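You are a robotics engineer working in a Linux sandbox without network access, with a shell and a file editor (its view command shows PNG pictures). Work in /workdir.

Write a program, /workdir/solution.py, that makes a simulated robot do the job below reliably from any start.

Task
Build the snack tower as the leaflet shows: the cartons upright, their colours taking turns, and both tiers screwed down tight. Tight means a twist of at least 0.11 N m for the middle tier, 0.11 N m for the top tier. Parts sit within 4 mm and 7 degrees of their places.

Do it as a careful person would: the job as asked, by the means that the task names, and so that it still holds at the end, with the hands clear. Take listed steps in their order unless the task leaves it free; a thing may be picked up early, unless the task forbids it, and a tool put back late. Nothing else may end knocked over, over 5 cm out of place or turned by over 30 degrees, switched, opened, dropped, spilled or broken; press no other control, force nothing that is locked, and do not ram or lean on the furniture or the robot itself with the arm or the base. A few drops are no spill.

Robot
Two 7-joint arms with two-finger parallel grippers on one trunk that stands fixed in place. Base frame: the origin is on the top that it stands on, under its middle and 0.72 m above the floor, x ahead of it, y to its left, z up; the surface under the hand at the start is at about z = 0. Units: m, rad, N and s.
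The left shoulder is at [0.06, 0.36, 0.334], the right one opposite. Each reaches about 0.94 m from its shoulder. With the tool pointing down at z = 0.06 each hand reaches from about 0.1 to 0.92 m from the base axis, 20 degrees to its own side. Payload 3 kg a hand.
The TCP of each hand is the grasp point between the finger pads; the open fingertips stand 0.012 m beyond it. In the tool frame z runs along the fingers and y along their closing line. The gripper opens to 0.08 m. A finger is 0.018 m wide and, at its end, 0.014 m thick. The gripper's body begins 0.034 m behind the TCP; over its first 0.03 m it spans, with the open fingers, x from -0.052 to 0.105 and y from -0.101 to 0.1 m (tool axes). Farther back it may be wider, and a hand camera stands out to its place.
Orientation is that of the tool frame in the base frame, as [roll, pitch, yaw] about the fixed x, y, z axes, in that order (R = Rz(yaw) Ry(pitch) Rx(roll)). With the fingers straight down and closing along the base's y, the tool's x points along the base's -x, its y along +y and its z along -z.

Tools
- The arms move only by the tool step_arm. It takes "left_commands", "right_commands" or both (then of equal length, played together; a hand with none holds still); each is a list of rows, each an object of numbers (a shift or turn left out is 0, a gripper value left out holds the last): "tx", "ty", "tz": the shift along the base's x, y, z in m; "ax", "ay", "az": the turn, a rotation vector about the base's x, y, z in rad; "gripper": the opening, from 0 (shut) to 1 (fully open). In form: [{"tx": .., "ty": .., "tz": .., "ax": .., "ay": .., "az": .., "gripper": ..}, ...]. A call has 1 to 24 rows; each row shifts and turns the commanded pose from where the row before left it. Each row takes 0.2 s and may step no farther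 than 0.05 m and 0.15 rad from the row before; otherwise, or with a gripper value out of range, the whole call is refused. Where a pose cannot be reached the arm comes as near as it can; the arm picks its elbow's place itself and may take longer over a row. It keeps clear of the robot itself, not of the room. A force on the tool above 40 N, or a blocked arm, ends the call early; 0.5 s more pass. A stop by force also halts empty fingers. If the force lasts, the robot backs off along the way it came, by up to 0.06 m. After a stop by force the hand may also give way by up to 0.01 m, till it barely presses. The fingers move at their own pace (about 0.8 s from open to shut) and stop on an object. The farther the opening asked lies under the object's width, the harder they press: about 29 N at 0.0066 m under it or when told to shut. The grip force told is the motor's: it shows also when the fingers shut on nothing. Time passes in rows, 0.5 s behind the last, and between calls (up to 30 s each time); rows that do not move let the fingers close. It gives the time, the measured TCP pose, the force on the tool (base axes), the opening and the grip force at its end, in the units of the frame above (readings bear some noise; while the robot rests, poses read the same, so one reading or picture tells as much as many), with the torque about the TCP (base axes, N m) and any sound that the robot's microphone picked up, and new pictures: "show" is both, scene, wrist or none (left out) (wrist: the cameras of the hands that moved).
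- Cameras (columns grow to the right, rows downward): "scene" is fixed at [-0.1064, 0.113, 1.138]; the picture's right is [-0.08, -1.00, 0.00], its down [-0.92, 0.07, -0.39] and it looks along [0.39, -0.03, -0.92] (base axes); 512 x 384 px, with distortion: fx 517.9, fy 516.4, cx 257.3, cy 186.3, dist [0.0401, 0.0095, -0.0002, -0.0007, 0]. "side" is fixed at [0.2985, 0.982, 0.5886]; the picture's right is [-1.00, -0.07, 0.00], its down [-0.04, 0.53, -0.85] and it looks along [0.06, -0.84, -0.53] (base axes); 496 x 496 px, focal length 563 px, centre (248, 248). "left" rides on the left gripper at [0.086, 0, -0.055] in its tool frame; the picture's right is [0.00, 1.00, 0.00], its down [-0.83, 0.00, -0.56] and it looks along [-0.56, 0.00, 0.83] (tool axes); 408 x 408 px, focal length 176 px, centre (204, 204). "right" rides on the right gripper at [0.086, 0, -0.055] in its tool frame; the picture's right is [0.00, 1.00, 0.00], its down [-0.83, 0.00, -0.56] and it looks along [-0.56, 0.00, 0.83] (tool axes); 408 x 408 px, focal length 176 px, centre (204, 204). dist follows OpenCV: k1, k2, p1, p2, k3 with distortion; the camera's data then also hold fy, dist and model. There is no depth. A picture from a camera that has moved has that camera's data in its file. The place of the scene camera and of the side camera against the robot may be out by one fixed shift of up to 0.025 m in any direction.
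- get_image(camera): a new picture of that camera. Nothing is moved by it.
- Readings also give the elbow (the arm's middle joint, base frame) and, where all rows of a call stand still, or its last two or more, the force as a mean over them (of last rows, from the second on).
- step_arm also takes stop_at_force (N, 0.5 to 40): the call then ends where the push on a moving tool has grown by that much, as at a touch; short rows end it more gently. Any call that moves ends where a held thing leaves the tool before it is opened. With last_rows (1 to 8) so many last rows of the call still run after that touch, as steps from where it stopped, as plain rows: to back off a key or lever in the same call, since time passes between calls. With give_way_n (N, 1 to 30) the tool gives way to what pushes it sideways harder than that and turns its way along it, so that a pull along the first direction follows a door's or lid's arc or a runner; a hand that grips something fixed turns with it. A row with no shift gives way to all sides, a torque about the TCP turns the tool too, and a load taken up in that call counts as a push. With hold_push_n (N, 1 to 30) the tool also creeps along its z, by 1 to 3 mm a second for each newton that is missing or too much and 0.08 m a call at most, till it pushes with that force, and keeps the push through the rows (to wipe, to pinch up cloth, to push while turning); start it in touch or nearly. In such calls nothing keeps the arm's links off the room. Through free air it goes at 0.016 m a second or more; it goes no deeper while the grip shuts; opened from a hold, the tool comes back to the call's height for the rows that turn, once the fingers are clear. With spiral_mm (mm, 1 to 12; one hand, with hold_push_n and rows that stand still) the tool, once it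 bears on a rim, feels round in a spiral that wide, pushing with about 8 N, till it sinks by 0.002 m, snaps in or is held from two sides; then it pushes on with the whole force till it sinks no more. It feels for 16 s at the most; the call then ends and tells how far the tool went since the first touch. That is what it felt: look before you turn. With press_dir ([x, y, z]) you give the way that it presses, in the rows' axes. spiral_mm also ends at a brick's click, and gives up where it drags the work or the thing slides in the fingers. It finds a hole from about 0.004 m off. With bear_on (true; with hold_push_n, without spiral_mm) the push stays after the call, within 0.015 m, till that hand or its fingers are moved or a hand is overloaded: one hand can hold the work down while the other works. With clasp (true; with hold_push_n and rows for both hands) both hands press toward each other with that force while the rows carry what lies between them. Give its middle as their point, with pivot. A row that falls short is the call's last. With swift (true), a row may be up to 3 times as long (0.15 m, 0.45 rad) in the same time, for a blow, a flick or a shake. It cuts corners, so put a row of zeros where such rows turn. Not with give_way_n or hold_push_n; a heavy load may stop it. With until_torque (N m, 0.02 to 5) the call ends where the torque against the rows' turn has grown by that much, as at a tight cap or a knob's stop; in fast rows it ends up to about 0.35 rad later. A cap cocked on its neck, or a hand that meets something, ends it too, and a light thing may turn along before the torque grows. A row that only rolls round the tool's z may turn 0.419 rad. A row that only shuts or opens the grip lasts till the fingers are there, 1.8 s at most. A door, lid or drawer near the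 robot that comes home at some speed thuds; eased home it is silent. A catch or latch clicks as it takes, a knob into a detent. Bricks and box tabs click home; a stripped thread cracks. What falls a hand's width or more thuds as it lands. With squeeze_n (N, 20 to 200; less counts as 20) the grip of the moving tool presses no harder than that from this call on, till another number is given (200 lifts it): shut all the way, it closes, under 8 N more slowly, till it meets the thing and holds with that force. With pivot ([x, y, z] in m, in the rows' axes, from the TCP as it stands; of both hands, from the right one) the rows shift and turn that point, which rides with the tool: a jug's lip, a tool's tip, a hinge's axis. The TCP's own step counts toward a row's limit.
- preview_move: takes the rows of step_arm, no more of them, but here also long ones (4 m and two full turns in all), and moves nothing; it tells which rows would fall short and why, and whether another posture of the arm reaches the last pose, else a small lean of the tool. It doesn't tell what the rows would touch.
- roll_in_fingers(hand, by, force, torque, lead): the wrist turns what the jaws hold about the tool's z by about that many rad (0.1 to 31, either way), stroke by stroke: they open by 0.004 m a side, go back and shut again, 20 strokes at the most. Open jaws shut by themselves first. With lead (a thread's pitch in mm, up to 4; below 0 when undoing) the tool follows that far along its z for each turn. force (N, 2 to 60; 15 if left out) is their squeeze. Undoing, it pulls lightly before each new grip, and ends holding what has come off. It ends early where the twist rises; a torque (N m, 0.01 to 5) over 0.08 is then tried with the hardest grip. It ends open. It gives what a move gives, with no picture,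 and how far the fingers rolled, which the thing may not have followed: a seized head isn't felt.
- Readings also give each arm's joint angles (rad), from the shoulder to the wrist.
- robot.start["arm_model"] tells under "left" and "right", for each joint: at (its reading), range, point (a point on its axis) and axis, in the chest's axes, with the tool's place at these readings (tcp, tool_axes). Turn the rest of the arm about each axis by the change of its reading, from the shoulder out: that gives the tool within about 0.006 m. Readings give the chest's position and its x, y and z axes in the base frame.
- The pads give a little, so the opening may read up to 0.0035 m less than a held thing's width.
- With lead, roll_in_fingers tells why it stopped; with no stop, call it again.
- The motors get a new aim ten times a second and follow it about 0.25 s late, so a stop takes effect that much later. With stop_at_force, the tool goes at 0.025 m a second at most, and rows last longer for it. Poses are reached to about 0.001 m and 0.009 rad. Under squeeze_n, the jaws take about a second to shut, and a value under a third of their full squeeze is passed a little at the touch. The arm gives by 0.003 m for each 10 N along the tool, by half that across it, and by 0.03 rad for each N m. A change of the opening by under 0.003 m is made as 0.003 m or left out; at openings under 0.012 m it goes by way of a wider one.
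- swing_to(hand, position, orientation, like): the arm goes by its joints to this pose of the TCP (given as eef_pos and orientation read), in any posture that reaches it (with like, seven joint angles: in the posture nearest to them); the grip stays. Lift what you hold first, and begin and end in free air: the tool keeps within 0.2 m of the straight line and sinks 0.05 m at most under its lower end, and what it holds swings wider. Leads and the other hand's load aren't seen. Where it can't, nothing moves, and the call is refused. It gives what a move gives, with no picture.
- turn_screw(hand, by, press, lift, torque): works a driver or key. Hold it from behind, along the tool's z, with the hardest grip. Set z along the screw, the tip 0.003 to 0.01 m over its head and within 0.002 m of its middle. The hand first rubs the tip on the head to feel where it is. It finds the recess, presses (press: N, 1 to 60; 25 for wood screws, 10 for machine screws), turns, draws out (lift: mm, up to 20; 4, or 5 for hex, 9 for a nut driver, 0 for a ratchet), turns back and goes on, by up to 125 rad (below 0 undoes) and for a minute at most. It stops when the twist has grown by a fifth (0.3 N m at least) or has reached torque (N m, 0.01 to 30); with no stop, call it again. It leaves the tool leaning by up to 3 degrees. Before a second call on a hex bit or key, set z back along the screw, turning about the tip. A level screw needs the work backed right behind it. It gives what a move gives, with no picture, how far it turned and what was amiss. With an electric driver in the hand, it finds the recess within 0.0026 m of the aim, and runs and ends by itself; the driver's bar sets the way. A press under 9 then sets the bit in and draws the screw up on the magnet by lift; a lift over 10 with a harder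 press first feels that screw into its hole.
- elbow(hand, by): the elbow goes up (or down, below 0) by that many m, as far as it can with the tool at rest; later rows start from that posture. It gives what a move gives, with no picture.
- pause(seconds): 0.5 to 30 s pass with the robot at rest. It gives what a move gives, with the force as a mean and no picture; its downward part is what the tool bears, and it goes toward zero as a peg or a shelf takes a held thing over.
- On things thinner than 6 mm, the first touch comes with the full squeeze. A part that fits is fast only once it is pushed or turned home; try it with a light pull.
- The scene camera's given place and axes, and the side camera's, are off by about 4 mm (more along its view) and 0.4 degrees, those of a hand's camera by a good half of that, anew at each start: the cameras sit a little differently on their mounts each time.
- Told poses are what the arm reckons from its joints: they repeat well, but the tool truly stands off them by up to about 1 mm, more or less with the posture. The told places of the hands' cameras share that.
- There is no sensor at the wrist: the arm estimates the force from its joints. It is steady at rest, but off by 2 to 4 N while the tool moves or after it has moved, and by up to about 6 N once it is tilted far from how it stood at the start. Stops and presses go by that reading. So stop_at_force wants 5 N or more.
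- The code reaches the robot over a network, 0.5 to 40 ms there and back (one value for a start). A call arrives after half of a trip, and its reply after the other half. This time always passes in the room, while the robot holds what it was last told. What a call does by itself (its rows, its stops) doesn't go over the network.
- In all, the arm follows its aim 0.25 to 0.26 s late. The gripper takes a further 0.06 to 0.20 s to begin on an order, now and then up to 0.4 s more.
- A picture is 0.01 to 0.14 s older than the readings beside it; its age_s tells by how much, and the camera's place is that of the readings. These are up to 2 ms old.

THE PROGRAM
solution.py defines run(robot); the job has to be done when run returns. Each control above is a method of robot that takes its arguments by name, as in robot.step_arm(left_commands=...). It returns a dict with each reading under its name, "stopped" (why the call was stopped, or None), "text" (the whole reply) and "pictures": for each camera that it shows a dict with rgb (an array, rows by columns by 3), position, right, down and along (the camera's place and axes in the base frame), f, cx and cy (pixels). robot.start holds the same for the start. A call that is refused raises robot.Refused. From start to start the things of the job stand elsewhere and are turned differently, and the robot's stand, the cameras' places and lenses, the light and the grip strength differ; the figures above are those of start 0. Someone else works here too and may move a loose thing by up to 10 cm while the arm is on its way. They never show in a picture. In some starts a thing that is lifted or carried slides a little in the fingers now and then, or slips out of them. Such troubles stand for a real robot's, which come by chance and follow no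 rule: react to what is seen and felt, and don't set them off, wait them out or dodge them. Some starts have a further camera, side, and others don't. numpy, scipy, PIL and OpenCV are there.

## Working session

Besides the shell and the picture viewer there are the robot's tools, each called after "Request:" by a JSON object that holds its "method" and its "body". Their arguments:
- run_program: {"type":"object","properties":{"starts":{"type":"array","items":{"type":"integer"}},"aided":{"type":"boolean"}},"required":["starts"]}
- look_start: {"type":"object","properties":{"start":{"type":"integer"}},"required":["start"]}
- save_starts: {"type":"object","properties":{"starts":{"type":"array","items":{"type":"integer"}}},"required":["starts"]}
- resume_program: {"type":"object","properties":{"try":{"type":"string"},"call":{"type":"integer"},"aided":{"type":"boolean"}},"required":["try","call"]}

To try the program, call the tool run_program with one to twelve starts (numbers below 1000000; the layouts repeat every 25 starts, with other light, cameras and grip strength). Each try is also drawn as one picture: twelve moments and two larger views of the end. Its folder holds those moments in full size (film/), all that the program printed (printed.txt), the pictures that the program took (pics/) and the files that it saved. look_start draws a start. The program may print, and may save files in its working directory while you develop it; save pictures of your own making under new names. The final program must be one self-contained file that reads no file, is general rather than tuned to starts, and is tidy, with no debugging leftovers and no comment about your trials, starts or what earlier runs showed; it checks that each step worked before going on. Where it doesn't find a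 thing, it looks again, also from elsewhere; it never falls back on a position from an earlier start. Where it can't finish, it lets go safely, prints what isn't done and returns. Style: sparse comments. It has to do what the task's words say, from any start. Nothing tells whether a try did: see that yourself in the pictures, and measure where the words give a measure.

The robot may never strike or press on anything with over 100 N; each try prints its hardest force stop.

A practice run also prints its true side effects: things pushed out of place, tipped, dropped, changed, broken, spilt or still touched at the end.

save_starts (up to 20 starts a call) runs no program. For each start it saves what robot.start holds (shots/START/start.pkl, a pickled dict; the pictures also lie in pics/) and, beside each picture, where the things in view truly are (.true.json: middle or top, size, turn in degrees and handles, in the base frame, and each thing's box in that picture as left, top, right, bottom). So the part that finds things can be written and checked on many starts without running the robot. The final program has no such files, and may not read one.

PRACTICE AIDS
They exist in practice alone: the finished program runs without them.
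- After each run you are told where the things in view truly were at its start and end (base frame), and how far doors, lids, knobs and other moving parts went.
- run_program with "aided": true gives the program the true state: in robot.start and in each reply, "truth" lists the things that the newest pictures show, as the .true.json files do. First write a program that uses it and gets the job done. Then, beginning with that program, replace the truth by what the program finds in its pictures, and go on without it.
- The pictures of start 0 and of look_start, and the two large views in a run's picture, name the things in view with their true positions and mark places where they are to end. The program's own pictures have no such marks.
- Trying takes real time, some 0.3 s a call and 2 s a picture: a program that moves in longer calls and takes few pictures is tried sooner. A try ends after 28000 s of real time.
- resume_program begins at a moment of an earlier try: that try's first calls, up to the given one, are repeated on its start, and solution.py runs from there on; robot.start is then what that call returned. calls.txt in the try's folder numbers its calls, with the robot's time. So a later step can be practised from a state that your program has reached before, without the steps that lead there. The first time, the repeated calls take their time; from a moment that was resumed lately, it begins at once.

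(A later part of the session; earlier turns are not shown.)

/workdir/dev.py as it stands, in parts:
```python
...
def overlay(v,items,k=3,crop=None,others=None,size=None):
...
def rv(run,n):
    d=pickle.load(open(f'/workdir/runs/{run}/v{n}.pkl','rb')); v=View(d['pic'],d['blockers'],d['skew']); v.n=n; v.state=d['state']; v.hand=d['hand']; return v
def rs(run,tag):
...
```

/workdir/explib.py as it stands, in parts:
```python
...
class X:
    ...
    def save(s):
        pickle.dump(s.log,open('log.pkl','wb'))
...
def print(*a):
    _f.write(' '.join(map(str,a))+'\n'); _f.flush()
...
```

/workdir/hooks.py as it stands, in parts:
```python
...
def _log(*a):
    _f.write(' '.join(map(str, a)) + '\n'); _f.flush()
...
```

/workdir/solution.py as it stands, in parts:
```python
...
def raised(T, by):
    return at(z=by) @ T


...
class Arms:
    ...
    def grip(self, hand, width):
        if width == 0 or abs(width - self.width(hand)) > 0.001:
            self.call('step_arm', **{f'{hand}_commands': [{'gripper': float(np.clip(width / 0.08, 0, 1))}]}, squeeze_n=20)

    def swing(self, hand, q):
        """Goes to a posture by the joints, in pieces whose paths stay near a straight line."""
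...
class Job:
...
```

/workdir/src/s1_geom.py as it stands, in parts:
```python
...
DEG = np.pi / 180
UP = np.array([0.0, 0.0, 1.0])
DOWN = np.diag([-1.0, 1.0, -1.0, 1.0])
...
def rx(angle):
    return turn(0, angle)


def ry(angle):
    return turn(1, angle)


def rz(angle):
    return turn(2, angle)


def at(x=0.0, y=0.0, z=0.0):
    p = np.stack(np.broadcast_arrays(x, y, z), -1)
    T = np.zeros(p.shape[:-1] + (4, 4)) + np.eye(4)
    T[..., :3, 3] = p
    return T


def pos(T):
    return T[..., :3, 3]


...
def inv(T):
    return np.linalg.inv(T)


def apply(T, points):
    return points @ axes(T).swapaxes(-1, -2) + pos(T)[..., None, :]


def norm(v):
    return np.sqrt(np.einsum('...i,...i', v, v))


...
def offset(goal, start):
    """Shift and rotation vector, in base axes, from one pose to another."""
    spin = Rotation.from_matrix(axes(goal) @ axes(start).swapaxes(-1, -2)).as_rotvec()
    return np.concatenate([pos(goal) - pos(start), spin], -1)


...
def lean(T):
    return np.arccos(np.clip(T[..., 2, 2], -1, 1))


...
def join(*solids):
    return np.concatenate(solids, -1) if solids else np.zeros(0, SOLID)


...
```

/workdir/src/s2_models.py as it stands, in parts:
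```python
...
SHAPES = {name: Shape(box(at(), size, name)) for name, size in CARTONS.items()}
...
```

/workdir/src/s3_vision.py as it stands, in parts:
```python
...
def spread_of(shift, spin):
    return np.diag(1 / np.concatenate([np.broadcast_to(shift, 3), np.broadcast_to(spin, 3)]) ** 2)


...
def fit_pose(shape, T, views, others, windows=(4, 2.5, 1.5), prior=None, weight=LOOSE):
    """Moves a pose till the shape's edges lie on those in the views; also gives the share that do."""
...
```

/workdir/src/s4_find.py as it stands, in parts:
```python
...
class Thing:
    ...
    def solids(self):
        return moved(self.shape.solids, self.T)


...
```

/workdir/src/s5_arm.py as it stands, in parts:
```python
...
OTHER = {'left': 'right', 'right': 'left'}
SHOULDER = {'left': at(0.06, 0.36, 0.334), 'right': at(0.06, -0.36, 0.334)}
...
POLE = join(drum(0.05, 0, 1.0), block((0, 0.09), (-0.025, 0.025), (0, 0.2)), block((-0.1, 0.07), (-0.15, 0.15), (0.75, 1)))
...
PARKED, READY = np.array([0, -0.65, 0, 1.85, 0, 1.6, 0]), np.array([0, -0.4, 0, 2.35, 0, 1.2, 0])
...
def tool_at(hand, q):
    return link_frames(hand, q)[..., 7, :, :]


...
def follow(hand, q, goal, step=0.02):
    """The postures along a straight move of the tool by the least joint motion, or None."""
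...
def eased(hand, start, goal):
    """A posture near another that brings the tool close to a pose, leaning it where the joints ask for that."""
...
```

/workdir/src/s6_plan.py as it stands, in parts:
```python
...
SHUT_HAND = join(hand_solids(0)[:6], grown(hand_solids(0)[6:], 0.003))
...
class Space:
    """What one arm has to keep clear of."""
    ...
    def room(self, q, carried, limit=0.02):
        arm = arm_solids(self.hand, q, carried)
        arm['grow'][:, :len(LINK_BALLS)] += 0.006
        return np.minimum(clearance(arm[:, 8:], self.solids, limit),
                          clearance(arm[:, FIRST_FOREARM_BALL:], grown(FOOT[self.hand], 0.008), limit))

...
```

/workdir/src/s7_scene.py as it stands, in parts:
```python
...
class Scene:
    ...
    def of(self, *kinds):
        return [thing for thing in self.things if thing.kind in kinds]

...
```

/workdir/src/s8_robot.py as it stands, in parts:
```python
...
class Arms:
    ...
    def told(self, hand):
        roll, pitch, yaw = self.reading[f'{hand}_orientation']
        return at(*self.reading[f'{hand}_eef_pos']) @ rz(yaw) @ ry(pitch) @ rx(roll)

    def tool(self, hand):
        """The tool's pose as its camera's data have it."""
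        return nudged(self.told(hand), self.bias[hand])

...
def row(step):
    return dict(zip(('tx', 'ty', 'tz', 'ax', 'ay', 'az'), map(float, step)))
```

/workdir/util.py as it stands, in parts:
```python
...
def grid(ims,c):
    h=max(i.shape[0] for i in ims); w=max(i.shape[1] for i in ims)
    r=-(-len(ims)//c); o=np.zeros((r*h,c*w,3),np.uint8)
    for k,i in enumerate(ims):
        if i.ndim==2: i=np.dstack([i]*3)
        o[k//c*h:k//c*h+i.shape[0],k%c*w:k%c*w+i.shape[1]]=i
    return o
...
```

View /workdir/v/a.png

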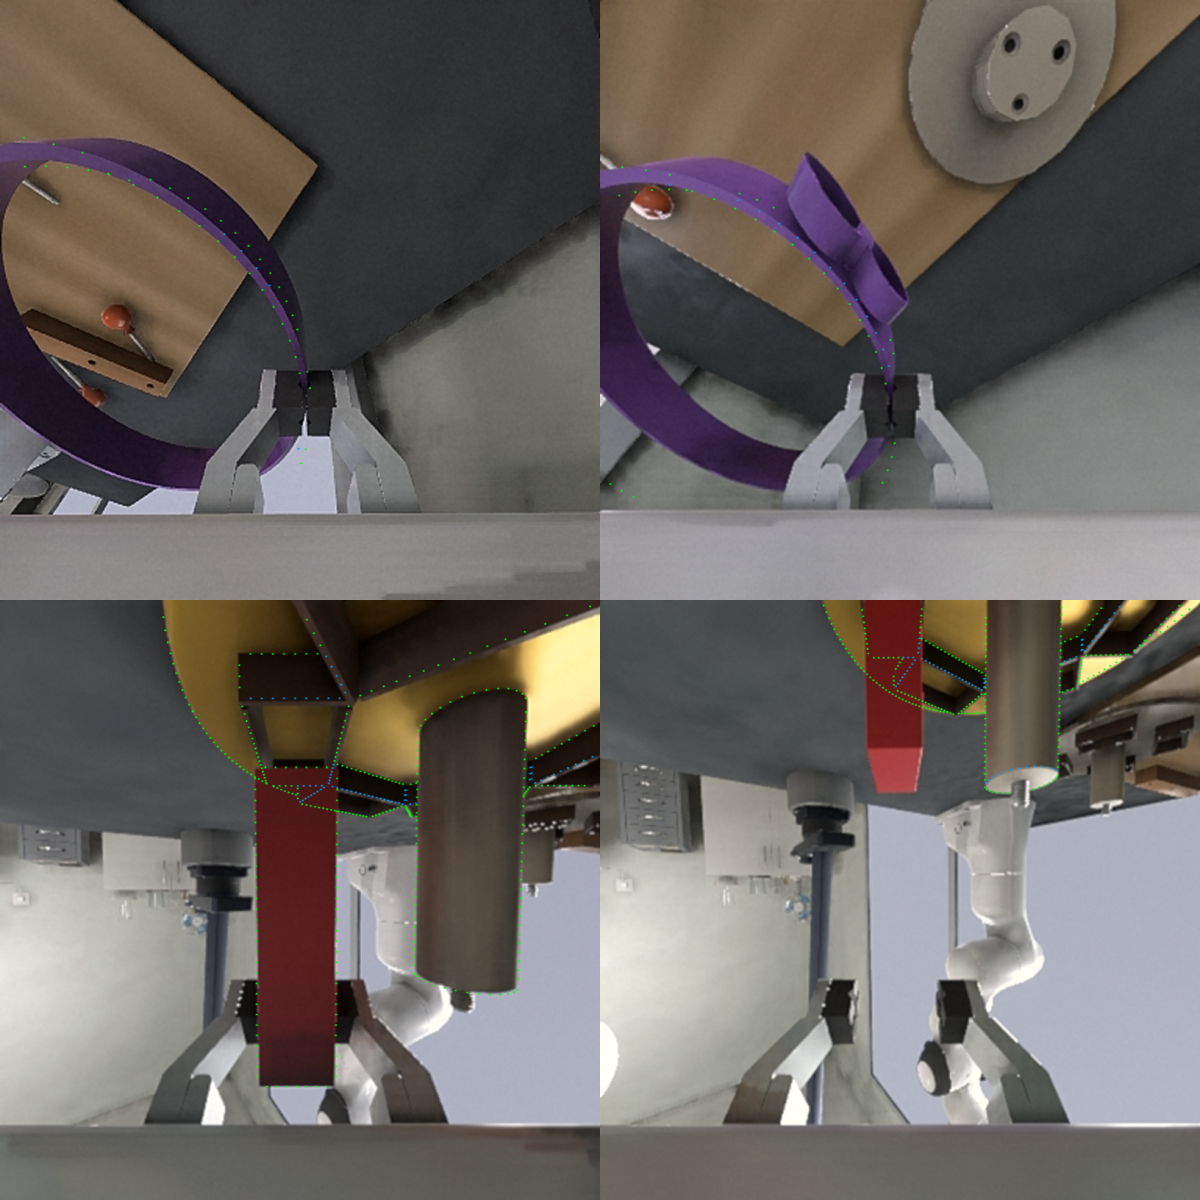

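```bash
cd /workdir && export OMP_NUM_THREADS=1; python - <<'E'
from dev import *
ims=[]
for run,n in (('008_start14',75),('008_start8',68),('008_start1',79),('008_start1',82)):
    v=rv(run,n); sc=rs(run,n); T=v.tool@inv(sc.d['grasp']['T'])
    tr=[t for t in v.state['truth'] if 'hoop' in t['name']][0]
    print(tr, apply(T,np.array([[0,-.0066,.011]])), v.state[v.hand+'_width'])
    ims.append(overlay(v,[(sc.held.shape,T)],3)[150:1050,:750])
save('a',grid(ims,2),.75)
E
```

```text
{'name': 'purple ribbon hoop', 'centre': [0.467, -0.425, 0.135], 'size': [0.163, 0.176, 0.022], 'yaw': -154.0, 'tilt': 3, 'foot_top_z': [0.118, 0.152]} [[ 0.4674 -0.4258  0.1359]] 0.0017
{'name': 'purple ribbon hoop', 'centre': [0.479, -0.399, 0.135], 'size': [0.163, 0.176, 0.022], 'yaw': 176.0, 'tilt': 1, 'foot_top_z': [0.123, 0.147]} [[ 0.4806 -0.4001  0.1348]] 0.0018
{'name': 'purple ribbon hoop', 'centre': [0.532, -0.504, 0.135], 'size': [0.163, 0.176, 0.022], 'yaw': -100.0, 'tilt': 1, 'foot_top_z': [0.123, 0.148]} [[ 0.5289 -0.5045  0.1345]] 0.0018
{'name': 'purple ribbon hoop', 'centre': [0.324, -0.093, 0.119], 'size': [0.163, 0.176, 0.022], 'yaw': -109.0, 'tilt': 7, 'foot_top_z': [0.094, 0.143]} [[ 0.3217 -0.0922  0.1173]] 0.0021
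```

View /workdir/v/a.png

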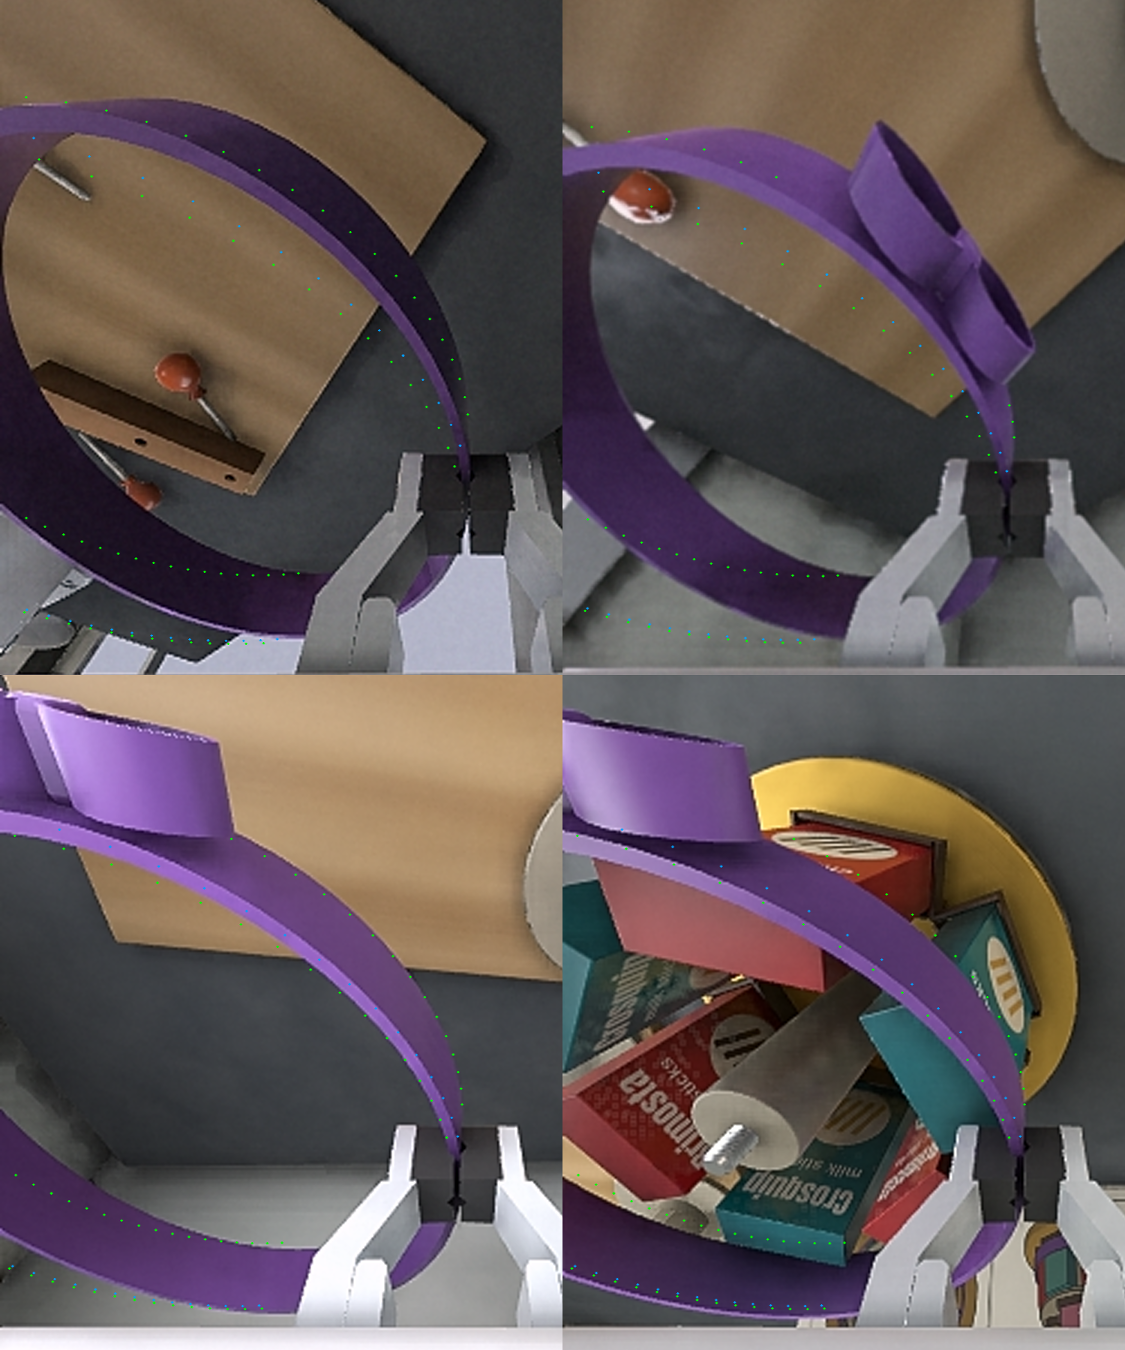

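```bash
cd /workdir && ls runs/008_start14/film runs/008_start14/pics | head -30 | tr '\n' ' '; python -c "
import cv2
from util import *
a=cv2.imread('runs/008_start14/film.png')[...,::-1]; print(a.shape)
b=cv2.imread('runs/008_start1/film.png')[...,::-1]
h=a.shape[0]
save('a',grid([a[h-520:],b[h-520:]],1))
"
```

```text
runs/008_start14/film: 00_0s.png 01_25s.png 02_46s.png 03_73s.png 04_89s.png 05_110s.png 06_132s.png 07_156s.png 08_184s.png 09_230s.png 10_271s.png 11_306s.png  runs/008_start14/pics: 000_left.json 000_left.png 000_right.json 000_right.png 000_scene.json 000_scene.png 000_side.json 000_side.png 002_left.json 002_left.png 003_right.json 003_right.png 005_left.json 005_left.png 006_right.json (1000, 1280, 3)
```

View /workdir/v/a.png

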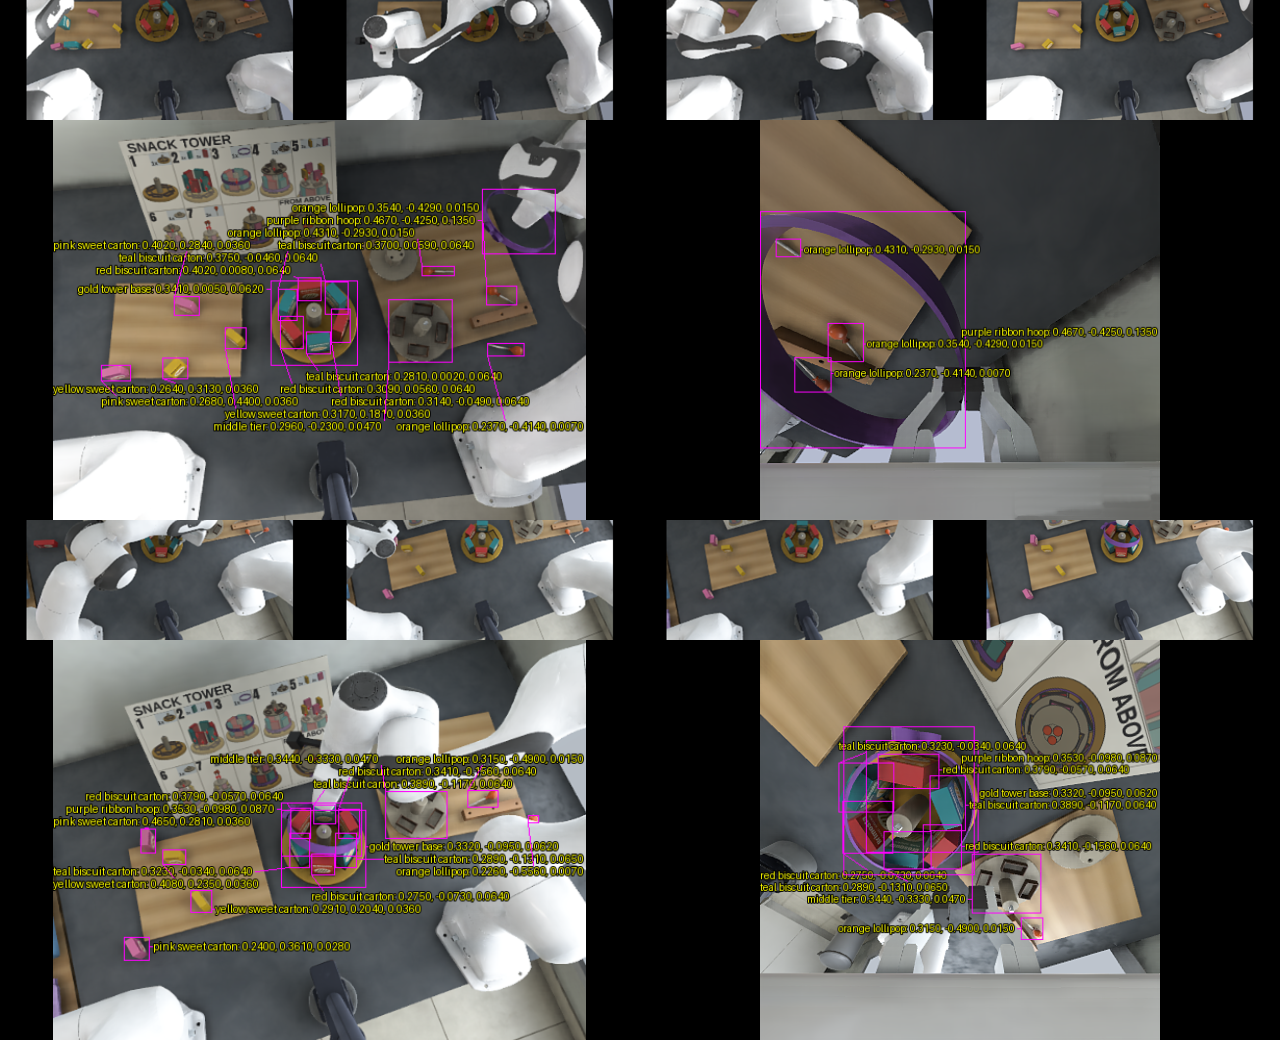

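```bash
cd /workdir && export OMP_NUM_THREADS=1; cat > th.py <<'E'
from dev import *
import copy
def oval(G,ky,kx):
    sh=copy.copy(SHAPES['hoop']); M=G@np.diag([kx,ky,1,1])@inv(G)
    sh.edges=sh.edges.copy(); sh.edges['p']=apply(M,sh.edges['p']); sh.solids=sh.solids.copy(); sh.solids['T'][:,:3,3]=apply(M,pos(sh.solids['T'])); return sh
ims=[]
for run,n in (('008_start14',75),('008_start8',68),('008_start8',69),('008_start1',79),('008_start1',81),('008_start1',89)):
    v=rv(run,n); sc=rs(run,n); G=sc.d['grasp']['T']; T=v.tool@inv(G)
    tr=[t for t in v.state['truth'] if 'hoop' in t['name']][0]
    res=[]
    for ky in np.arange(.7,1.01,.02):
        for kx in np.arange(1,1.2,.025):
            sh=oval(G,ky,kx); F,q=fit_pose(sh,T,[v],join(),(6,3,1.5),T,spread_of(.002,.02)); res.append((q,ky,kx,F,sh))
    res.sort(key=lambda r:-r[0])
    print(run,n,v.state[v.hand+'_width'],v.state[v.hand+'_gripper_force'],tr['tilt'])
    for q,ky,kx,F,sh in res[:3]: print('  %.2f ky %.2f kx %.3f'%(q,ky,kx),(apply(F,np.array([[0,-.0066,.011]]))[0]-tr['centre'])*1000, '%.1f'%(lean(F)/DEG))
    ims.append(overlay(v,[(res[0][4],res[0][3])],2)[100:700,:500])
save('a',grid(ims,3),.75)
E
python th.py
```

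```text
008_start14 75 0.0017 19.0 3
  0.70 ky 0.72 kx 1.025 [-0.5168 -2.1838 -1.6477] 3.4
  0.70 ky 0.74 kx 1.025 [-0.205  -2.3498 -2.8429] 2.5
  0.69 ky 0.74 kx 1.050 [-1.2124 -3.6292 -2.9876] 3.3
008_start8 68 0.0018 17.3 1
  0.71 ky 0.70 kx 1.025 [ 3.2682 -2.5794 -3.632 ] 1.8
  0.69 ky 0.70 kx 1.000 [ 2.2583 -1.4059 -3.1435] 2.5
  0.67 ky 0.72 kx 1.000 [ 2.5573 -1.3739 -4.4076] 3.6
008_start8 69 0.0018 16.8 20
  0.77 ky 0.70 kx 1.000 [ 1.3266 -1.3002 -2.5919] 19.0
  0.75 ky 0.70 kx 1.025 [ 0.0485 -2.1845 -3.9772] 19.2
  0.74 ky 0.72 kx 1.000 [ 1.781  -1.4035 -3.674 ] 18.6
008_start1 79 0.0018 21.7 1
  0.87 ky 0.88 kx 1.025 [ 0.5995 -0.4677 -1.7833] 1.3
  0.86 ky 0.86 kx 1.000 [-1.5231 -0.4353 -0.2531] 1.3
  0.85 ky 0.84 kx 1.000 [-1.7817 -0.4772  0.7628] 0.6
008_start1 81 0.0018 21.1 6
  0.83 ky 0.88 kx 1.000 [-0.429   0.7311 -2.2042] 4.3
  0.82 ky 0.86 kx 1.000 [-0.6584  0.6542 -1.2619] 5.2
  0.82 ky 0.84 kx 1.000 [-0.8668  0.6325 -0.2329] 5.9
008_start1 89 0.0019 21.9 6
  0.71 ky 0.90 kx 1.000 [-0.1488  0.3078 -0.5168] 6.5
  0.70 ky 0.92 kx 1.000 [-0.2927  0.2023 -1.4829] 5.8
  0.69 ky 0.94 kx 1.025 [-1.3183 -1.1501 -2.8114] 5.5
```

```bash
cd /workdir && grep -B9 -m2 SETBACK runs/008_start14/out.txt | cut -c1-230; echo; grep -B9 -A1 -m1 SETBACK runs/008_start8/out.txt | cut -c1-230; grep -c . runs/008_start14/out.txt; grep -h "SETBACK\|DOUBT" runs/008_start*/out.txt | sed 's/.*DOUBT/DOUBT/' | sort | uniq -c
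```

```text
   61 83.3 step l n3 by(-0.1 -0.2 25.0|0.0 0.0 0.0) e(0.1 0.6 -0.8|0.0 0.0 0.0) F[-0.7, -1.4, -0.2] Tz 0.09 z125.8 w31.4 
   62 84.4 swin l dq 0.08 e(-0.1 0.0 0.3) q[ 0.7 -0.   0.3  2.4  0.   0.7 -2.6] z215.7 w31.4 
  look v26 0.1s red q0.67 d(4.7 -3.8 5.3|-3.5 -2.1 0.3) err(4.4 -3.9 5.3) tilt 3.6/0;
MOVE seat red[ 0.318 -0.053  0.069] lean 4 -> [ 0.314 -0.049  0.064] lean 0 left cost 0.0 w22 tilt 4/0 [0.2s] real 182
   64 85.5 swin l dq 0.10 e(0.1 0.2 -0.4) q[ 0.7 -0.1  0.3  2.5  0.   0.6 -2.6] z219.5 w31.4 
   65 86.5 step l n1 g38.0 e(0.1 -0.7 -0.1|-0.1 -0.1 0.1) F[0.2, -0.2, 1.4] Tz 0.34 z219.4 w38.4 
  look v27 0.1s red q0.66 d(0.5 -0.5 0.8|-0.8 -0.5 0.4) err(4.9 -4.4 6.1) tilt 4.5/0;
   67 87.6 swin l dq 0.10 e(0.3 -0.1 0.4) q[ 0.7  0.2  0.3  2.5 -0.1  0.4 -2.5] z131.1 w38.4 
  look v28 0.1s red q0.83 d(-5.4 4.5 -7.2|3.7 3.0 0.1) err(-0.5 0.1 -1.1) tilt 0.4/0;
SETBACK things are not where they were
--
   162 209.8 swin r dq 0.01 e(-0.0 0.0 -0.2) q[ 0.7  0.8  0.7  1.6 -0.7  0.6  0.1] z205.9 w31.4 
   163 210.7 step r n1 g38.0 e(0.9 0.0 -0.1|0.0 0.0 0.0) F[0.9, 2.4, 1.4] Tz -0.04 z205.8 w38.4 
  look v57 0.1s teal q0.82 d(0.3 -0.2 0.1|-0.1 0.1 1.0) err(1.2 -0.6 -0.0) tilt 0.2/0;
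   165 211.7 swin r dq 0.02 e(0.5 0.2 1.0) q[ 0.7  0.9  0.6  1.6 -0.7  0.5  0.2] z117.2 w38.4 
  look v58 0.1s teal q0.79 d(0.1 0.1 -0.0|0.0 -0.1 -0.7) err(1.3 -0.5 -0.1) tilt 0.2/0;
   167 215.1 step r n14 by(0.1 10.5 -29.2|-0.0 0.0 -0.5) e(-0.4 -11.4 28.3|-0.0 -0.1 0.0) F[1.1, 1.5, 0.2] Tz 0.02 z116.3 w38.4 
   168 218.2 step r n13 by(0.4 11.4 -28.3|0.0 0.1 -0.0) e(-0.2 -10.4 28.0|-0.0 -0.1 0.0) F[1.5, 1.5, 0.0] Tz 0.05 z116.0 w38.4 
   169 219.5 step r n3 by(-0.5 -10.4 28.1|0.0 0.0 0.0) e(-0.6 0.4 -0.7|0.0 0.0 0.0) F[-0.1, 0.8, 0.4] Tz -0.11 z143.4 w38.4 
   170 221.1 swin r dq 0.03 e(-0.1 -0.2 -0.1) q[ 0.7  0.7  0.7  1.6 -0.6  0.6  0.1] z205.9 w38.4 
SETBACK the fingers met something

 PUT seat teal[0.359 0.332 0.167] lean 0 -> [ 0.409 -0.03   0.064] lean 0 left cost 0.0 w22 tilt 10 [0.0s]
   116 168.0 swin l dq 0.10 e(0.3 -0.3 -0.0) q[ 0.5  0.1  0.3  2.4  0.2  0.7 -1.4] z216.7 w21.3 
  look v43 0.1s hold q0.55 (-0.4 -0.4 1.2|-0.3 0.5 -0.2) err(0.5 -1.9 -0.0) tilt 0.8/1; base q0.72 d(0.2 -0.3 -0.5|0.0 0.0 -0.1) err(1.1 -0.2 -0.5) tilt 0.0/0;
   118 169.2 swin l dq 0.02 e(0.1 -0.1 -0.6) q[ 0.6  0.3  0.2  2.4  0.3  0.5 -1.5] z126.3 w21.3 
  look v44 0.1s hold q0.51 (-4.6 -0.2 4.7|-0.2 2.8 -0.3) err(-1.6 -5.3 -3.6) tilt 2.4/1; base q0.68 d(-0.3 -0.1 0.3|0.0 0.0 0.0) err(0.8 -0.3 -0.2) tilt 0.0/0;
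   120 170.2 step l n2 by(2.0 4.4 -5.6|-2.3 0.8 0.2) e(0.1 -0.3 0.2|-0.1 0.2 -0.2) F[2.1, -0.3, -2.2] Tz 0.05 z120.9 w21.3 
   121 172.2 step l n9 by(-0.1 0.3 -17.2|0.1 -0.2 0.2) e(0.1 0.0 9.6|-0.3 -0.3 0.3) F[2.6, 0.0, 0.8] Tz -0.01 z113.3 w21.3 STOP stopped in row 7 (left hand): the force on the tool changed by as much as was asked; the commanded pos
  look v45 0.1s hold q0.52 (-0.2 -0.6 1.4|-0.3 0.4 -0.7) err(-0.1 -1.7 -0.3) tilt 2.6/3;
   123 173.3 step l n2 by(-0.5 0.2 16.7|0.3 0.3 -0.3) e(-0.6 0.4 -0.5|0.1 0.1 -0.2) F[1.6, -2.7, -0.1] Tz -0.13 z129.5 w21.3 
SETBACK it did not go in
 PUT seat teal[ 0.411 -0.028  0.077] lean 3 -> [ 0.304 -0.039  0.064] lean 0 left cost 0.0 w22 tilt 10 [0.0s]
250
      1 DOUBT lollipop[ 0.31 -0.49  0.01]
      1 DOUBT red[ 0.36 -0.06  0.06]
      4 SETBACK it did not go in
      3 SETBACK the fingers met something
      3 SETBACK things are not where they were
```

```bash
cd /workdir && export OMP_NUM_THREADS=1; grep -n "^167\|^ *167" runs/008_start14/calls.txt | cut -c1-400; grep -A14 -m1 "fingers met" runs/008_start14/out.txt | cut -c1-200| grep -v look; python - <<'E'
from dev import *
ims=[]
for run,n,k in (('008_start14',26,None),('008_start14',27,None),('008_start8',43,1),('008_start8',44,1)):
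    v=rv(run,n); sc=rs(run,n)
    t=sc.held or min(sc.of('red'),key=lambda t:norm(pos(t.T)-(.314,-.049,.064)))
    ims.append(overlay(v,[(t.shape,t.T)],6,crop=15,size=480,others=sc.solids(t)))
save('a',grid(ims,2))
E
```

```text
167:167 215.1 s step_arm
SETBACK the fingers met something
   171 222.8 swin r dq 0.01 e(-0.4 -0.0 -0.6) q[ 1.   0.7  0.2  1.3 -0.1  1.3  0.4] z202.9 w38.4 
MOVE seat teal[0.262 0.37  0.052] lean 0 -> [0.281 0.002 0.064] lean 0 right cost 0.8 w22 tilt 10/10 [0.1s] real 480
   173 226.0 swin r dq 0.03 e(0.5 -0.6 -0.0) q[ 0.8  0.7  0.7  1.3 -0.5  1.4 -1.3] z279.9 w38.4 
   174 228.9 swin r dq 0.04 e(0.1 -0.6 -0.6) q[ 0.5  1.1  1.2  1.4 -1.1  1.1 -2.9] z206.9 w38.4 
   176 229.9 swin r dq 0.06 e(-0.6 0.1 0.3) q[ 0.6  1.2  1.1  1.4 -1.1  1.  -2.9] z117.9 w38.4 
   178 233.1 step r n13 by(1.0 5.4 -29.6|0.1 0.2 -0.0) e(0.1 -4.1 22.5|-0.0 0.3 0.1) F[1.6, 1.4, 1.1] Tz 0.0 z110.8 w38.4 
   179 235.8 step r n11 by(-0.1 4.1 -22.5|0.0 -0.3 -0.1) e(0.1 -4.1 22.5|-0.0 0.3 0.1) F[1.6, 1.3, 1.0] Tz -0.01 z110.8 w38.4 
   180 236.9 step r n3 by(-0.2 -5.3 29.5|0.0 0.0 0.0) e(-0.2 -0.6 -0.5|0.1 -0.0 0.1) F[-0.2, 2.3, 2.2] Tz -0.09 z139.8 w38.4 
   181 237.8 swin r dq 0.06 e(-0.0 0.3 -0.3) q[ 0.5  1.1  1.2  1.4 -1.   1.1 -2.9] z207.4 w38.4 
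SETBACK the fingers met something
   182 240.8 swin r dq 0.03 e(-0.2 0.3 -0.1) q[ 0.8  0.8  0.8  1.3 -0.5  1.4 -1.3] z285.1 w38.4 
```

View /workdir/v/a.png

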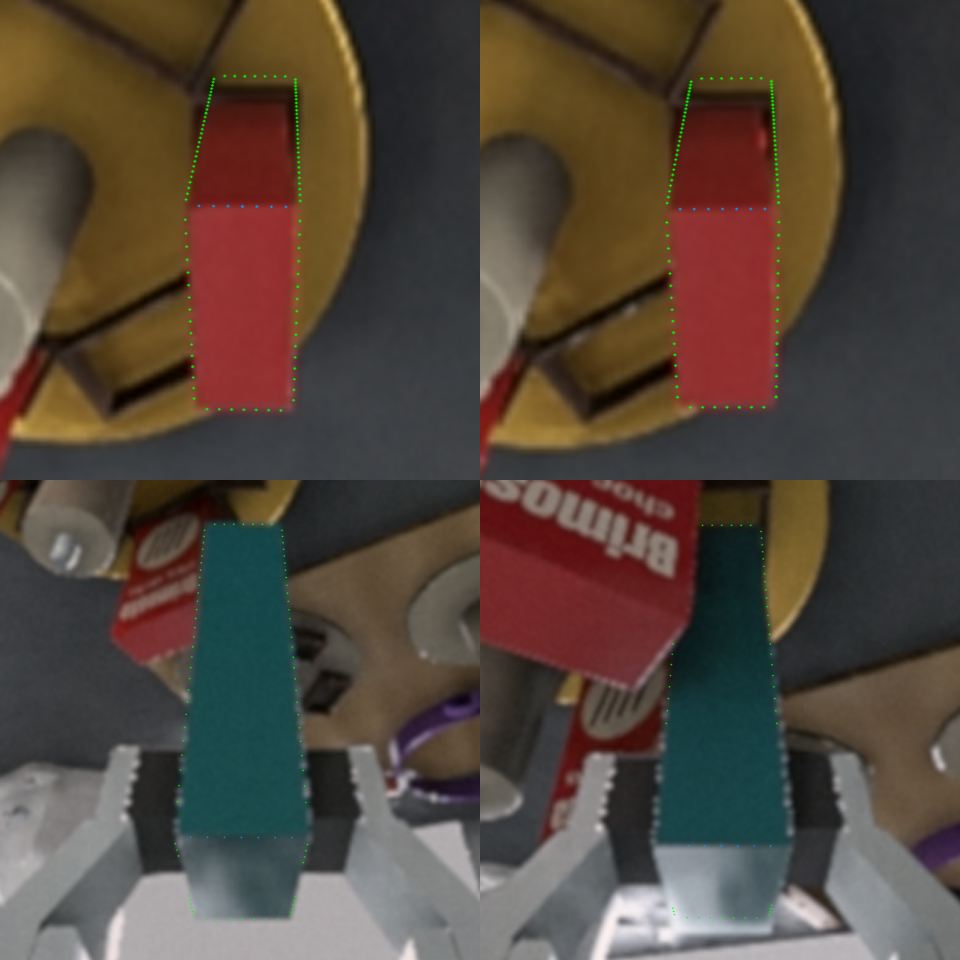

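```bash
cd /workdir && export OMP_NUM_THREADS=1; cat src/s5_arm.py; cat > mkexp.py <<'E'
import glob,sys
s=''.join(open(f).read() for f in sorted(glob.glob('/workdir/src/s[0-9]*.py')))+open('/workdir/hooks.py').read()+'_LIMIT = 3000\n'+sys.stdin.read()
open('/workdir/solution.py','w').write(s); compile(s,'solution.py','exec')
E
Q=$(python -c "
from dev import *
print(rv('008_start14',58).state['right_joint angles'])")
python mkexp.py <<E
def _run(robot):
    j=Job(robot); a=j.arms
    a.swing('left',PARKED); q=np.array($Q)
    a.swing('right',eased('right',q,raised(tool_at('right',q),.17)))
    a.swing('right',eased('right',q,raised(tool_at('right',q),.09))); a.grip('right',.038); a.swing('right',q)
    _log(robot.preview_move(right_commands=[{'tz':-.01,'ty':.003}]*3)['text'])
    _log(robot.step_arm(right_commands=[{'tz':-.0025,'ty':.001}]*4,stop_at_force=6)['text'][:600])
    _log(robot.preview_move(right_commands=[{'tx':-.01}]*12)['text'][:500])
    _log(robot.preview_move(right_commands=[{'tx':.02}]+[{'tz':-.01}]*12)['text'][:500])
    _log(robot.preview_move(right_commands=[{'ty':-.04}]+[{'tz':-.01}]*12)['text'][:500])
E
```

```text
# ---------------------------------------------------------------- arm kinematics

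HANDS = ('left', 'right')
OTHER = {'left': 'right', 'right': 'left'}
SHOULDER = {'left': at(0.06, 0.36, 0.334), 'right': at(0.06, -0.36, 0.334)}
SENSE = {'left': np.array([-1, 1, -1, 1, -1, 1, -1]), 'right': np.ones(7)}
LOWEST = np.array([-2.862, -1.728, -2.862, 0.105, -2.862, -0.576, -3.648])
HIGHEST = np.array([2.862, 1.728, 2.862, 3.037, 2.862, 3.124, 2.077])
UPPER_ARM, FOREARM, WRIST, FLANGE = at(0.0825, 0, 0.316), at(-0.0825, 0, 0.384), at(-0.088), at(z=0.207)
LINK_BALLS = np.array([
    (0, 0, -0.01, -0.11, 0.06), (0, 0, -0.045, -0.055, 0.06), (0, 0, -0.075, 0, 0.06), (0, 0, -0.02, 0, 0.06),
    (1, 0, 0.03, 0, 0.06), (1, 0, 0.075, 0, 0.06), (1, 0, 0.045, 0.055, 0.06), (1, 0, 0.01, 0.115, 0.06),
    (1, 0, 0, 0.17, 0.06), (2, 0, 0, 0.22, 0.058), (2, 0.02, 0.01, 0.27, 0.058), (2, 0.0825, 0.058, 0.316, 0.058),
    (3, 0, 0, 0, 0.06), (3, 0, -0.058, 0, 0.06), (3, -0.0625, -0.01, 0.049, 0.06), (3, -0.0825, 0, 0.094, 0.06),
    (4, 0, 0, -0.22, 0.06), (4, 0, 0.04, -0.17, 0.055), (4, 0, 0.08, -0.12, 0.04), (4, 0, 0.09, -0.065, 0.04),
    (4, 0, 0.075, 0, 0.058), (5, 0, 0.01, 0, 0.06), (5, -0.044, 0, 0, 0.058), (5, -0.088, 0, -0.035, 0.056),
    (5, -0.088, 0, 0.02, 0.052)])
FIRST_FOREARM_BALL = 16
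POLE = join(drum(0.05, 0, 1.0), block((0, 0.09), (-0.025, 0.025), (0, 0.2)), block((-0.1, 0.07), (-0.15, 0.15), (0.75, 1)))
FOOT = {hand: moved(join(block((-0.154, 0.03), (-0.095, 0.095), (0, 0.03)), drum(0.075, 0, 0.1), drum(0.063, 0, 0.39)),
                    T @ at(z=-0.334)) for hand, T in SHOULDER.items()}
PARKED, READY = np.array([0, -0.65, 0, 1.85, 0, 1.6, 0]), np.array([0, -0.4, 0, 2.35, 0, 1.2, 0])


def link_frames(hand, q):
    """The frames of the seven links and of the tool, for rows of joint angles."""
    T, frames = SHOULDER[hand], []
    for k, angle in enumerate((q * SENSE[hand]).T):
        T = T @ {3: UPPER_ARM, 4: FOREARM, 6: WRIST}.get(k, np.eye(4)) @ turn(2 - k % 2, angle)
        frames.append(T)
    return np.stack(frames + [T @ FLANGE], -3)


def tool_at(hand, q):
    return link_frames(hand, q)[..., 7, :, :]


def arm_solids(hand, q, carried=join()):
    frames = link_frames(hand, q)
    balls = np.zeros((len(q), len(LINK_BALLS)), SOLID)
    balls['T'] = frames[:, LINK_BALLS[:, 0].astype(int)] @ at(*LINK_BALLS[:, 1:4].T)
    balls['grow'] = LINK_BALLS[:, 4]
    return join(balls, moved(carried, frames[:, 7]))


def joint_margin(q):
    return np.minimum(q - LOWEST, HIGHEST - q).min(-1)


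def awkwardness(q):
    crowded = np.maximum(0.45 - np.minimum(q - LOWEST, HIGHEST - q), 0)
    return (5 * dot(crowded, crowded) + 0.5 * q[..., 2] ** 2 + 0.1 * q[..., 0] ** 2 + 0.12 * q[..., 4] ** 2
            + 3 * np.maximum(1.1 - q[..., 3], 0) ** 2)


def postures(hand, T):
    """Joint angles that put the tool at a pose, the least awkward first."""
    q7 = np.arange(LOWEST[6] + 0.12, HIGHEST[6] - 0.12, 0.06) * SENSE[hand][6]
    wrist = inv(SHOULDER[hand]) @ T @ inv(FLANGE) @ rz(-q7) @ inv(WRIST)
    upper, fore = pos(UPPER_ARM), pos(FOREARM)
    with np.errstate(invalid='ignore'):
        bend = np.arccos((norm(pos(wrist)) ** 2 - upper @ upper - fore @ fore) / (2 * norm(upper) * norm(fore)))
        q4 = bend + np.arccos(unit(upper) @ unit(fore))
        u, v = -(upper @ axes(ry(q4))) - fore, pos(inv(wrist))
        q6 = np.arctan2(-v[:, 0], v[:, 2]) + np.arccos(u[:, 2] / np.hypot(v[:, 0], v[:, 2])) * [[1], [-1]]
        q5 = np.arctan2(0, u[:, 0]) - np.arctan2(v[:, 1], np.cos(q6) * v[:, 0] + np.sin(q6) * v[:, 2])
        R = wrist @ ry(-q6) @ rz(-q5) @ ry(-q4)
        side = np.array([1, -1])[:, None, None]
        q = np.stack(np.broadcast_arrays(np.arctan2(side * R[..., 1, 2], side * R[..., 0, 2]), side * lean(R),
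                                         np.arctan2(side * R[..., 2, 1], -side * R[..., 2, 0]), q4,
                                         (q5 + np.pi) % (2 * np.pi) - np.pi, (q6 + 2) % (2 * np.pi) - 2, q7), -1)
        q = q.reshape(-1, 7) * SENSE[hand]
        q = q[(joint_margin(q) > 0.12) & (q[:, 3] > 0.65) & (np.abs(q[:, 2]) < 1.6)]
    return q[np.argsort(awkwardness(q))]


def jacobian(hand, q, aim):
    frames = link_frames(hand, q)
    spin = frames[np.arange(7), :3, 2 - np.arange(7) % 2] * SENSE[hand][:, None]
    return np.hstack([cross(spin, pos(frames[7]) - pos(frames[:7])), spin]), offset(aim, frames[7])


def follow(hand, q, goal, step=0.02):
    """The postures along a straight move of the tool by the least joint motion, or None."""
    T = tool_at(hand, q)
    way = offset(goal, T)
    count = int(max(norm(way[:3]) / step, norm(way[3:]) / 0.2)) + 1
    path = [q]
    for k in range(count):
        aim = nudged(T, way * (k + 1) / count)
        for _ in range(2 if k < count - 1 else 3):
            J, error = jacobian(hand, q, aim)
            q = q + J @ np.linalg.solve(J.T @ J + 1e-6 * np.eye(6), error)
        cramped = joint_margin(q) < min(0.09, joint_margin(path[0]) - 0.01) or q[3] < 0.6
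        if cramped or norm(error) > 0.01 or np.abs(q - path[-1]).max() > 0.35:
            return None
        path.append(q)


def eased(hand, start, goal):
    """A posture near another that brings the tool close to a pose, leaning it where the joints ask for that."""
    q, weight = start, 1 / np.array([0.01, 0.01, 0.005, 0.1, 0.1, 0.1]) ** 2
    for _ in range(8):
        J, error = jacobian(hand, q, goal)
        back = np.clip(q, LOWEST + 0.2, HIGHEST - 0.2) - q
        step = np.linalg.solve(J * weight @ J.T + np.diag(4 + 600 * (back != 0)), J * weight @ error + 4 * (start - q) + 600 * back)
        q = np.clip(q + step / max(1, np.abs(step).max() / 0.3), LOWEST + 0.1, HIGHEST - 0.1)
        if np.abs(step).max() < 0.02:
            break
    return q
```

Request:
{"method": "run_program", "body": {"starts": [14], "aided": true}}

```text
start 14: the program ran to its end; ended at 11 s after 10 calls; force stops 0; side effects: none; picture: runs/009_start14/film.png
truly, at the start (base frame, m): gold tower base middle [0.341, 0.005, 0.062], turned -87.0 degrees; red biscuit carton middle [0.45, 0.439, 0.052], turned 102.0 degrees; teal biscuit carton middle [0.261, 0.371, 0.052], turned 87.0 degrees; red biscuit carton middle [0.505, 0.147, 0.047], turned 164.0 degrees; teal biscuit carton middle [0.248, 0.237, 0.052], turned -174.0 degrees; red biscuit carton middle [0.445, 0.371, 0.052], turned -120.0 degrees; teal biscuit carton middle [0.367, 0.406, 0.052], turned -5.0 degrees; pink sweet carton middle [0.402, 0.284, 0.036], turned 65.0 degrees; yellow sweet carton middle [0.264, 0.313, 0.036], turned 133.0 degrees; pink sweet carton middle [0.268, 0.44, 0.036], turned 99.0 degrees; yellow sweet carton middle [0.317, 0.181, 0.036], turned 46.0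 degrees; purple ribbon hoop middle [0.467, -0.425, 0.019], turned -155.0 degrees; orange lollipop middle [0.237, -0.414, 0.007], turned -62.0 degrees; orange lollipop middle [0.431, -0.293, 0.015], turned 175.0 degrees; orange lollipop middle [0.354, -0.429, 0.015], turned -37.0 degrees; middle tier middle [0.296, -0.23, 0.047], turned 30.0 degrees
truly, at the end (base frame, m): gold tower base middle [0.341, 0.005, 0.062], turned -87.0 degrees; red biscuit carton middle [0.45, 0.439, 0.052], turned 102.0 degrees; teal biscuit carton middle [0.261, 0.371, 0.052], turned 87.0 degrees; red biscuit carton middle [0.505, 0.147, 0.047], turned 164.0 degrees; teal biscuit carton middle [0.248, 0.237, 0.052], turned -174.0 degrees; red biscuit carton middle [0.445, 0.371, 0.052], turned -120.0 degrees; teal biscuit carton middle [0.367, 0.406, 0.052], turned -5.0 degrees; pink sweet carton middle [0.402, 0.284, 0.036], turned 65.0 degrees; yellow sweet carton middle [0.264, 0.313, 0.036], turned 133.0 degrees; pink sweet carton middle [0.268, 0.44, 0.036], turned 99.0 degrees; yellow sweet carton middle [0.317, 0.181, 0.036], turned 46.0 degrees; purple ribbon hoop middle [0.467, -0.425, 0.019], turned -155.0 degrees; orange lollipop middle [0.237, -0.414, 0.007], turned -62.0 degrees; orange lollipop middle [0.354, -0.429, 0.015], turned -37.0 degrees; middle tier middle [0.296, -0.23, 0.047], turned 30.0 degrees; top tier middle [0.475, -0.197, 0.026], turned -80.0 degrees
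```

```bash
cd /workdir && cut -c1-700 runs/009_start14/out.txt
```

```text
   1 2.6 swin l dq 0.00 e(-0.0 0.1 -0.2) q[ 0.  -0.7 -0.   1.9  0.   1.6  0. ] z685.8 w80.0 
   2 4.6 swin r dq 0.01 e(-0.2 -0.0 -0.2) q[ 0.6  0.7  0.8  1.6 -0.6  0.8  0.1] z287.2 w80.0 
   3 5.5 swin r dq 0.01 e(-1.0 0.4 0.2) q[ 0.7  0.8  0.7  1.6 -0.6  0.6  0.1] z207.6 w80.0 
   4 8.8 step r n1 g38.0 e(1.2 -0.2 -0.6|0.0 0.0 0.0) F[0.4, -0.7, 0.6] Tz 0.02 z207.0 w37.0 
   5 9.7 swin r dq 0.02 e(0.4 -0.4 0.3) q[ 0.7  0.9  0.6  1.6 -0.7  0.5  0.1] z117.8 w37.0 
right hand would fall short: row 1, 2, 3 (row 1: the arm would meet the robot's body; short by 0.009 m and 0.0 rad; no clear posture reaches the last pose from here; it does with the tool turned by [-0.175, 0.175, 0.07] rad about the base axes)
time_s: 11.0
left_eef_pos: [0.4156, 0.36, 0.6856]
left_orientation: [-3.14, 0.344, 3.14]
left_ft_force: [0.5, -0.4, -1.1]
left_torque: [0.26, 0.17, 0.13]
left_width: 0.08
left_gripper_force: 0.0
left_joint angles: [0.003, -0.649, -0.002, 1.85, 0.0, 1.597, 0.0]
left_elbow: [-0.0649, 0.361, 0.6359]
right_eef_pos: [0.2612, 0.3599, 0.1157]
right_orientation: [-3.14, 0.354, -1.6]
right_ft_force: [0.8, 1.6, -0.5]
right_torque: [-0.09, 0.11, 0.01]
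right_width: 0.037
right_gripper_force: 0.1
right_joint angles: [0.74, 0.892, 0.632, 1.611, -0.721, 0.508, 0.145]
right_elbow: [0.24, -0.13, 0.481]
right j
right hand would fall short: row 1, 2, 3, 4, 5, 6, 7, 8, 9, 10, 11, 12 (row 1: the arm would meet the robot's body; short by 0.01 m and 0.0 rad; no clear posture reaches the last pose from here)
every row is in reach
every row is in reach
END [] real 20 cpu 1
```

```bash
cd /workdir && export OMP_NUM_THREADS=1; python mkexp.py <<'E'
def _run(robot):
    j=Job(robot); a=j.arms; rng=np.random.default_rng(0); out=[]
    for h in ('right','left'):
        a.swing(OTHER[h],PARKED); a.swing(h,READY)
        for i in range(420 if h=='right' else 180):
            c=[pos(SHOULDER[h]),pos(SHOULDER[OTHER[h]]),np.zeros(3)][i%3]*(1,1,0)
            for _ in range(50):
                d=rz(rng.uniform(-1.3,1.3))[:3,0]
                T=at(*(c+d*.34+UP*rng.uniform(.02,.25)))@rz(rng.uniform(-3.1,3.1))@ry(rng.uniform(-.8,1.4))@rx(rng.normal()*.2)@DOWN
                p=follow(h,a.q(h),T,.05)
                if p is not None and Space(h,POLE).room(p,SHUT_HAND,.06).min()>.05: break
            else: continue
            w=offset(T,a.told(h))
            r=robot.preview_move(**{h+'_commands':[row(w/2)]*2+[row(np.r_[-d*.015,0,0,0])]*20})
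            out.append((h,i%3,T,d,p[-1],r['text']))
    _pickle.dump(out,open('prev.pkl','wb'))
E
```

```text
(no output)
```

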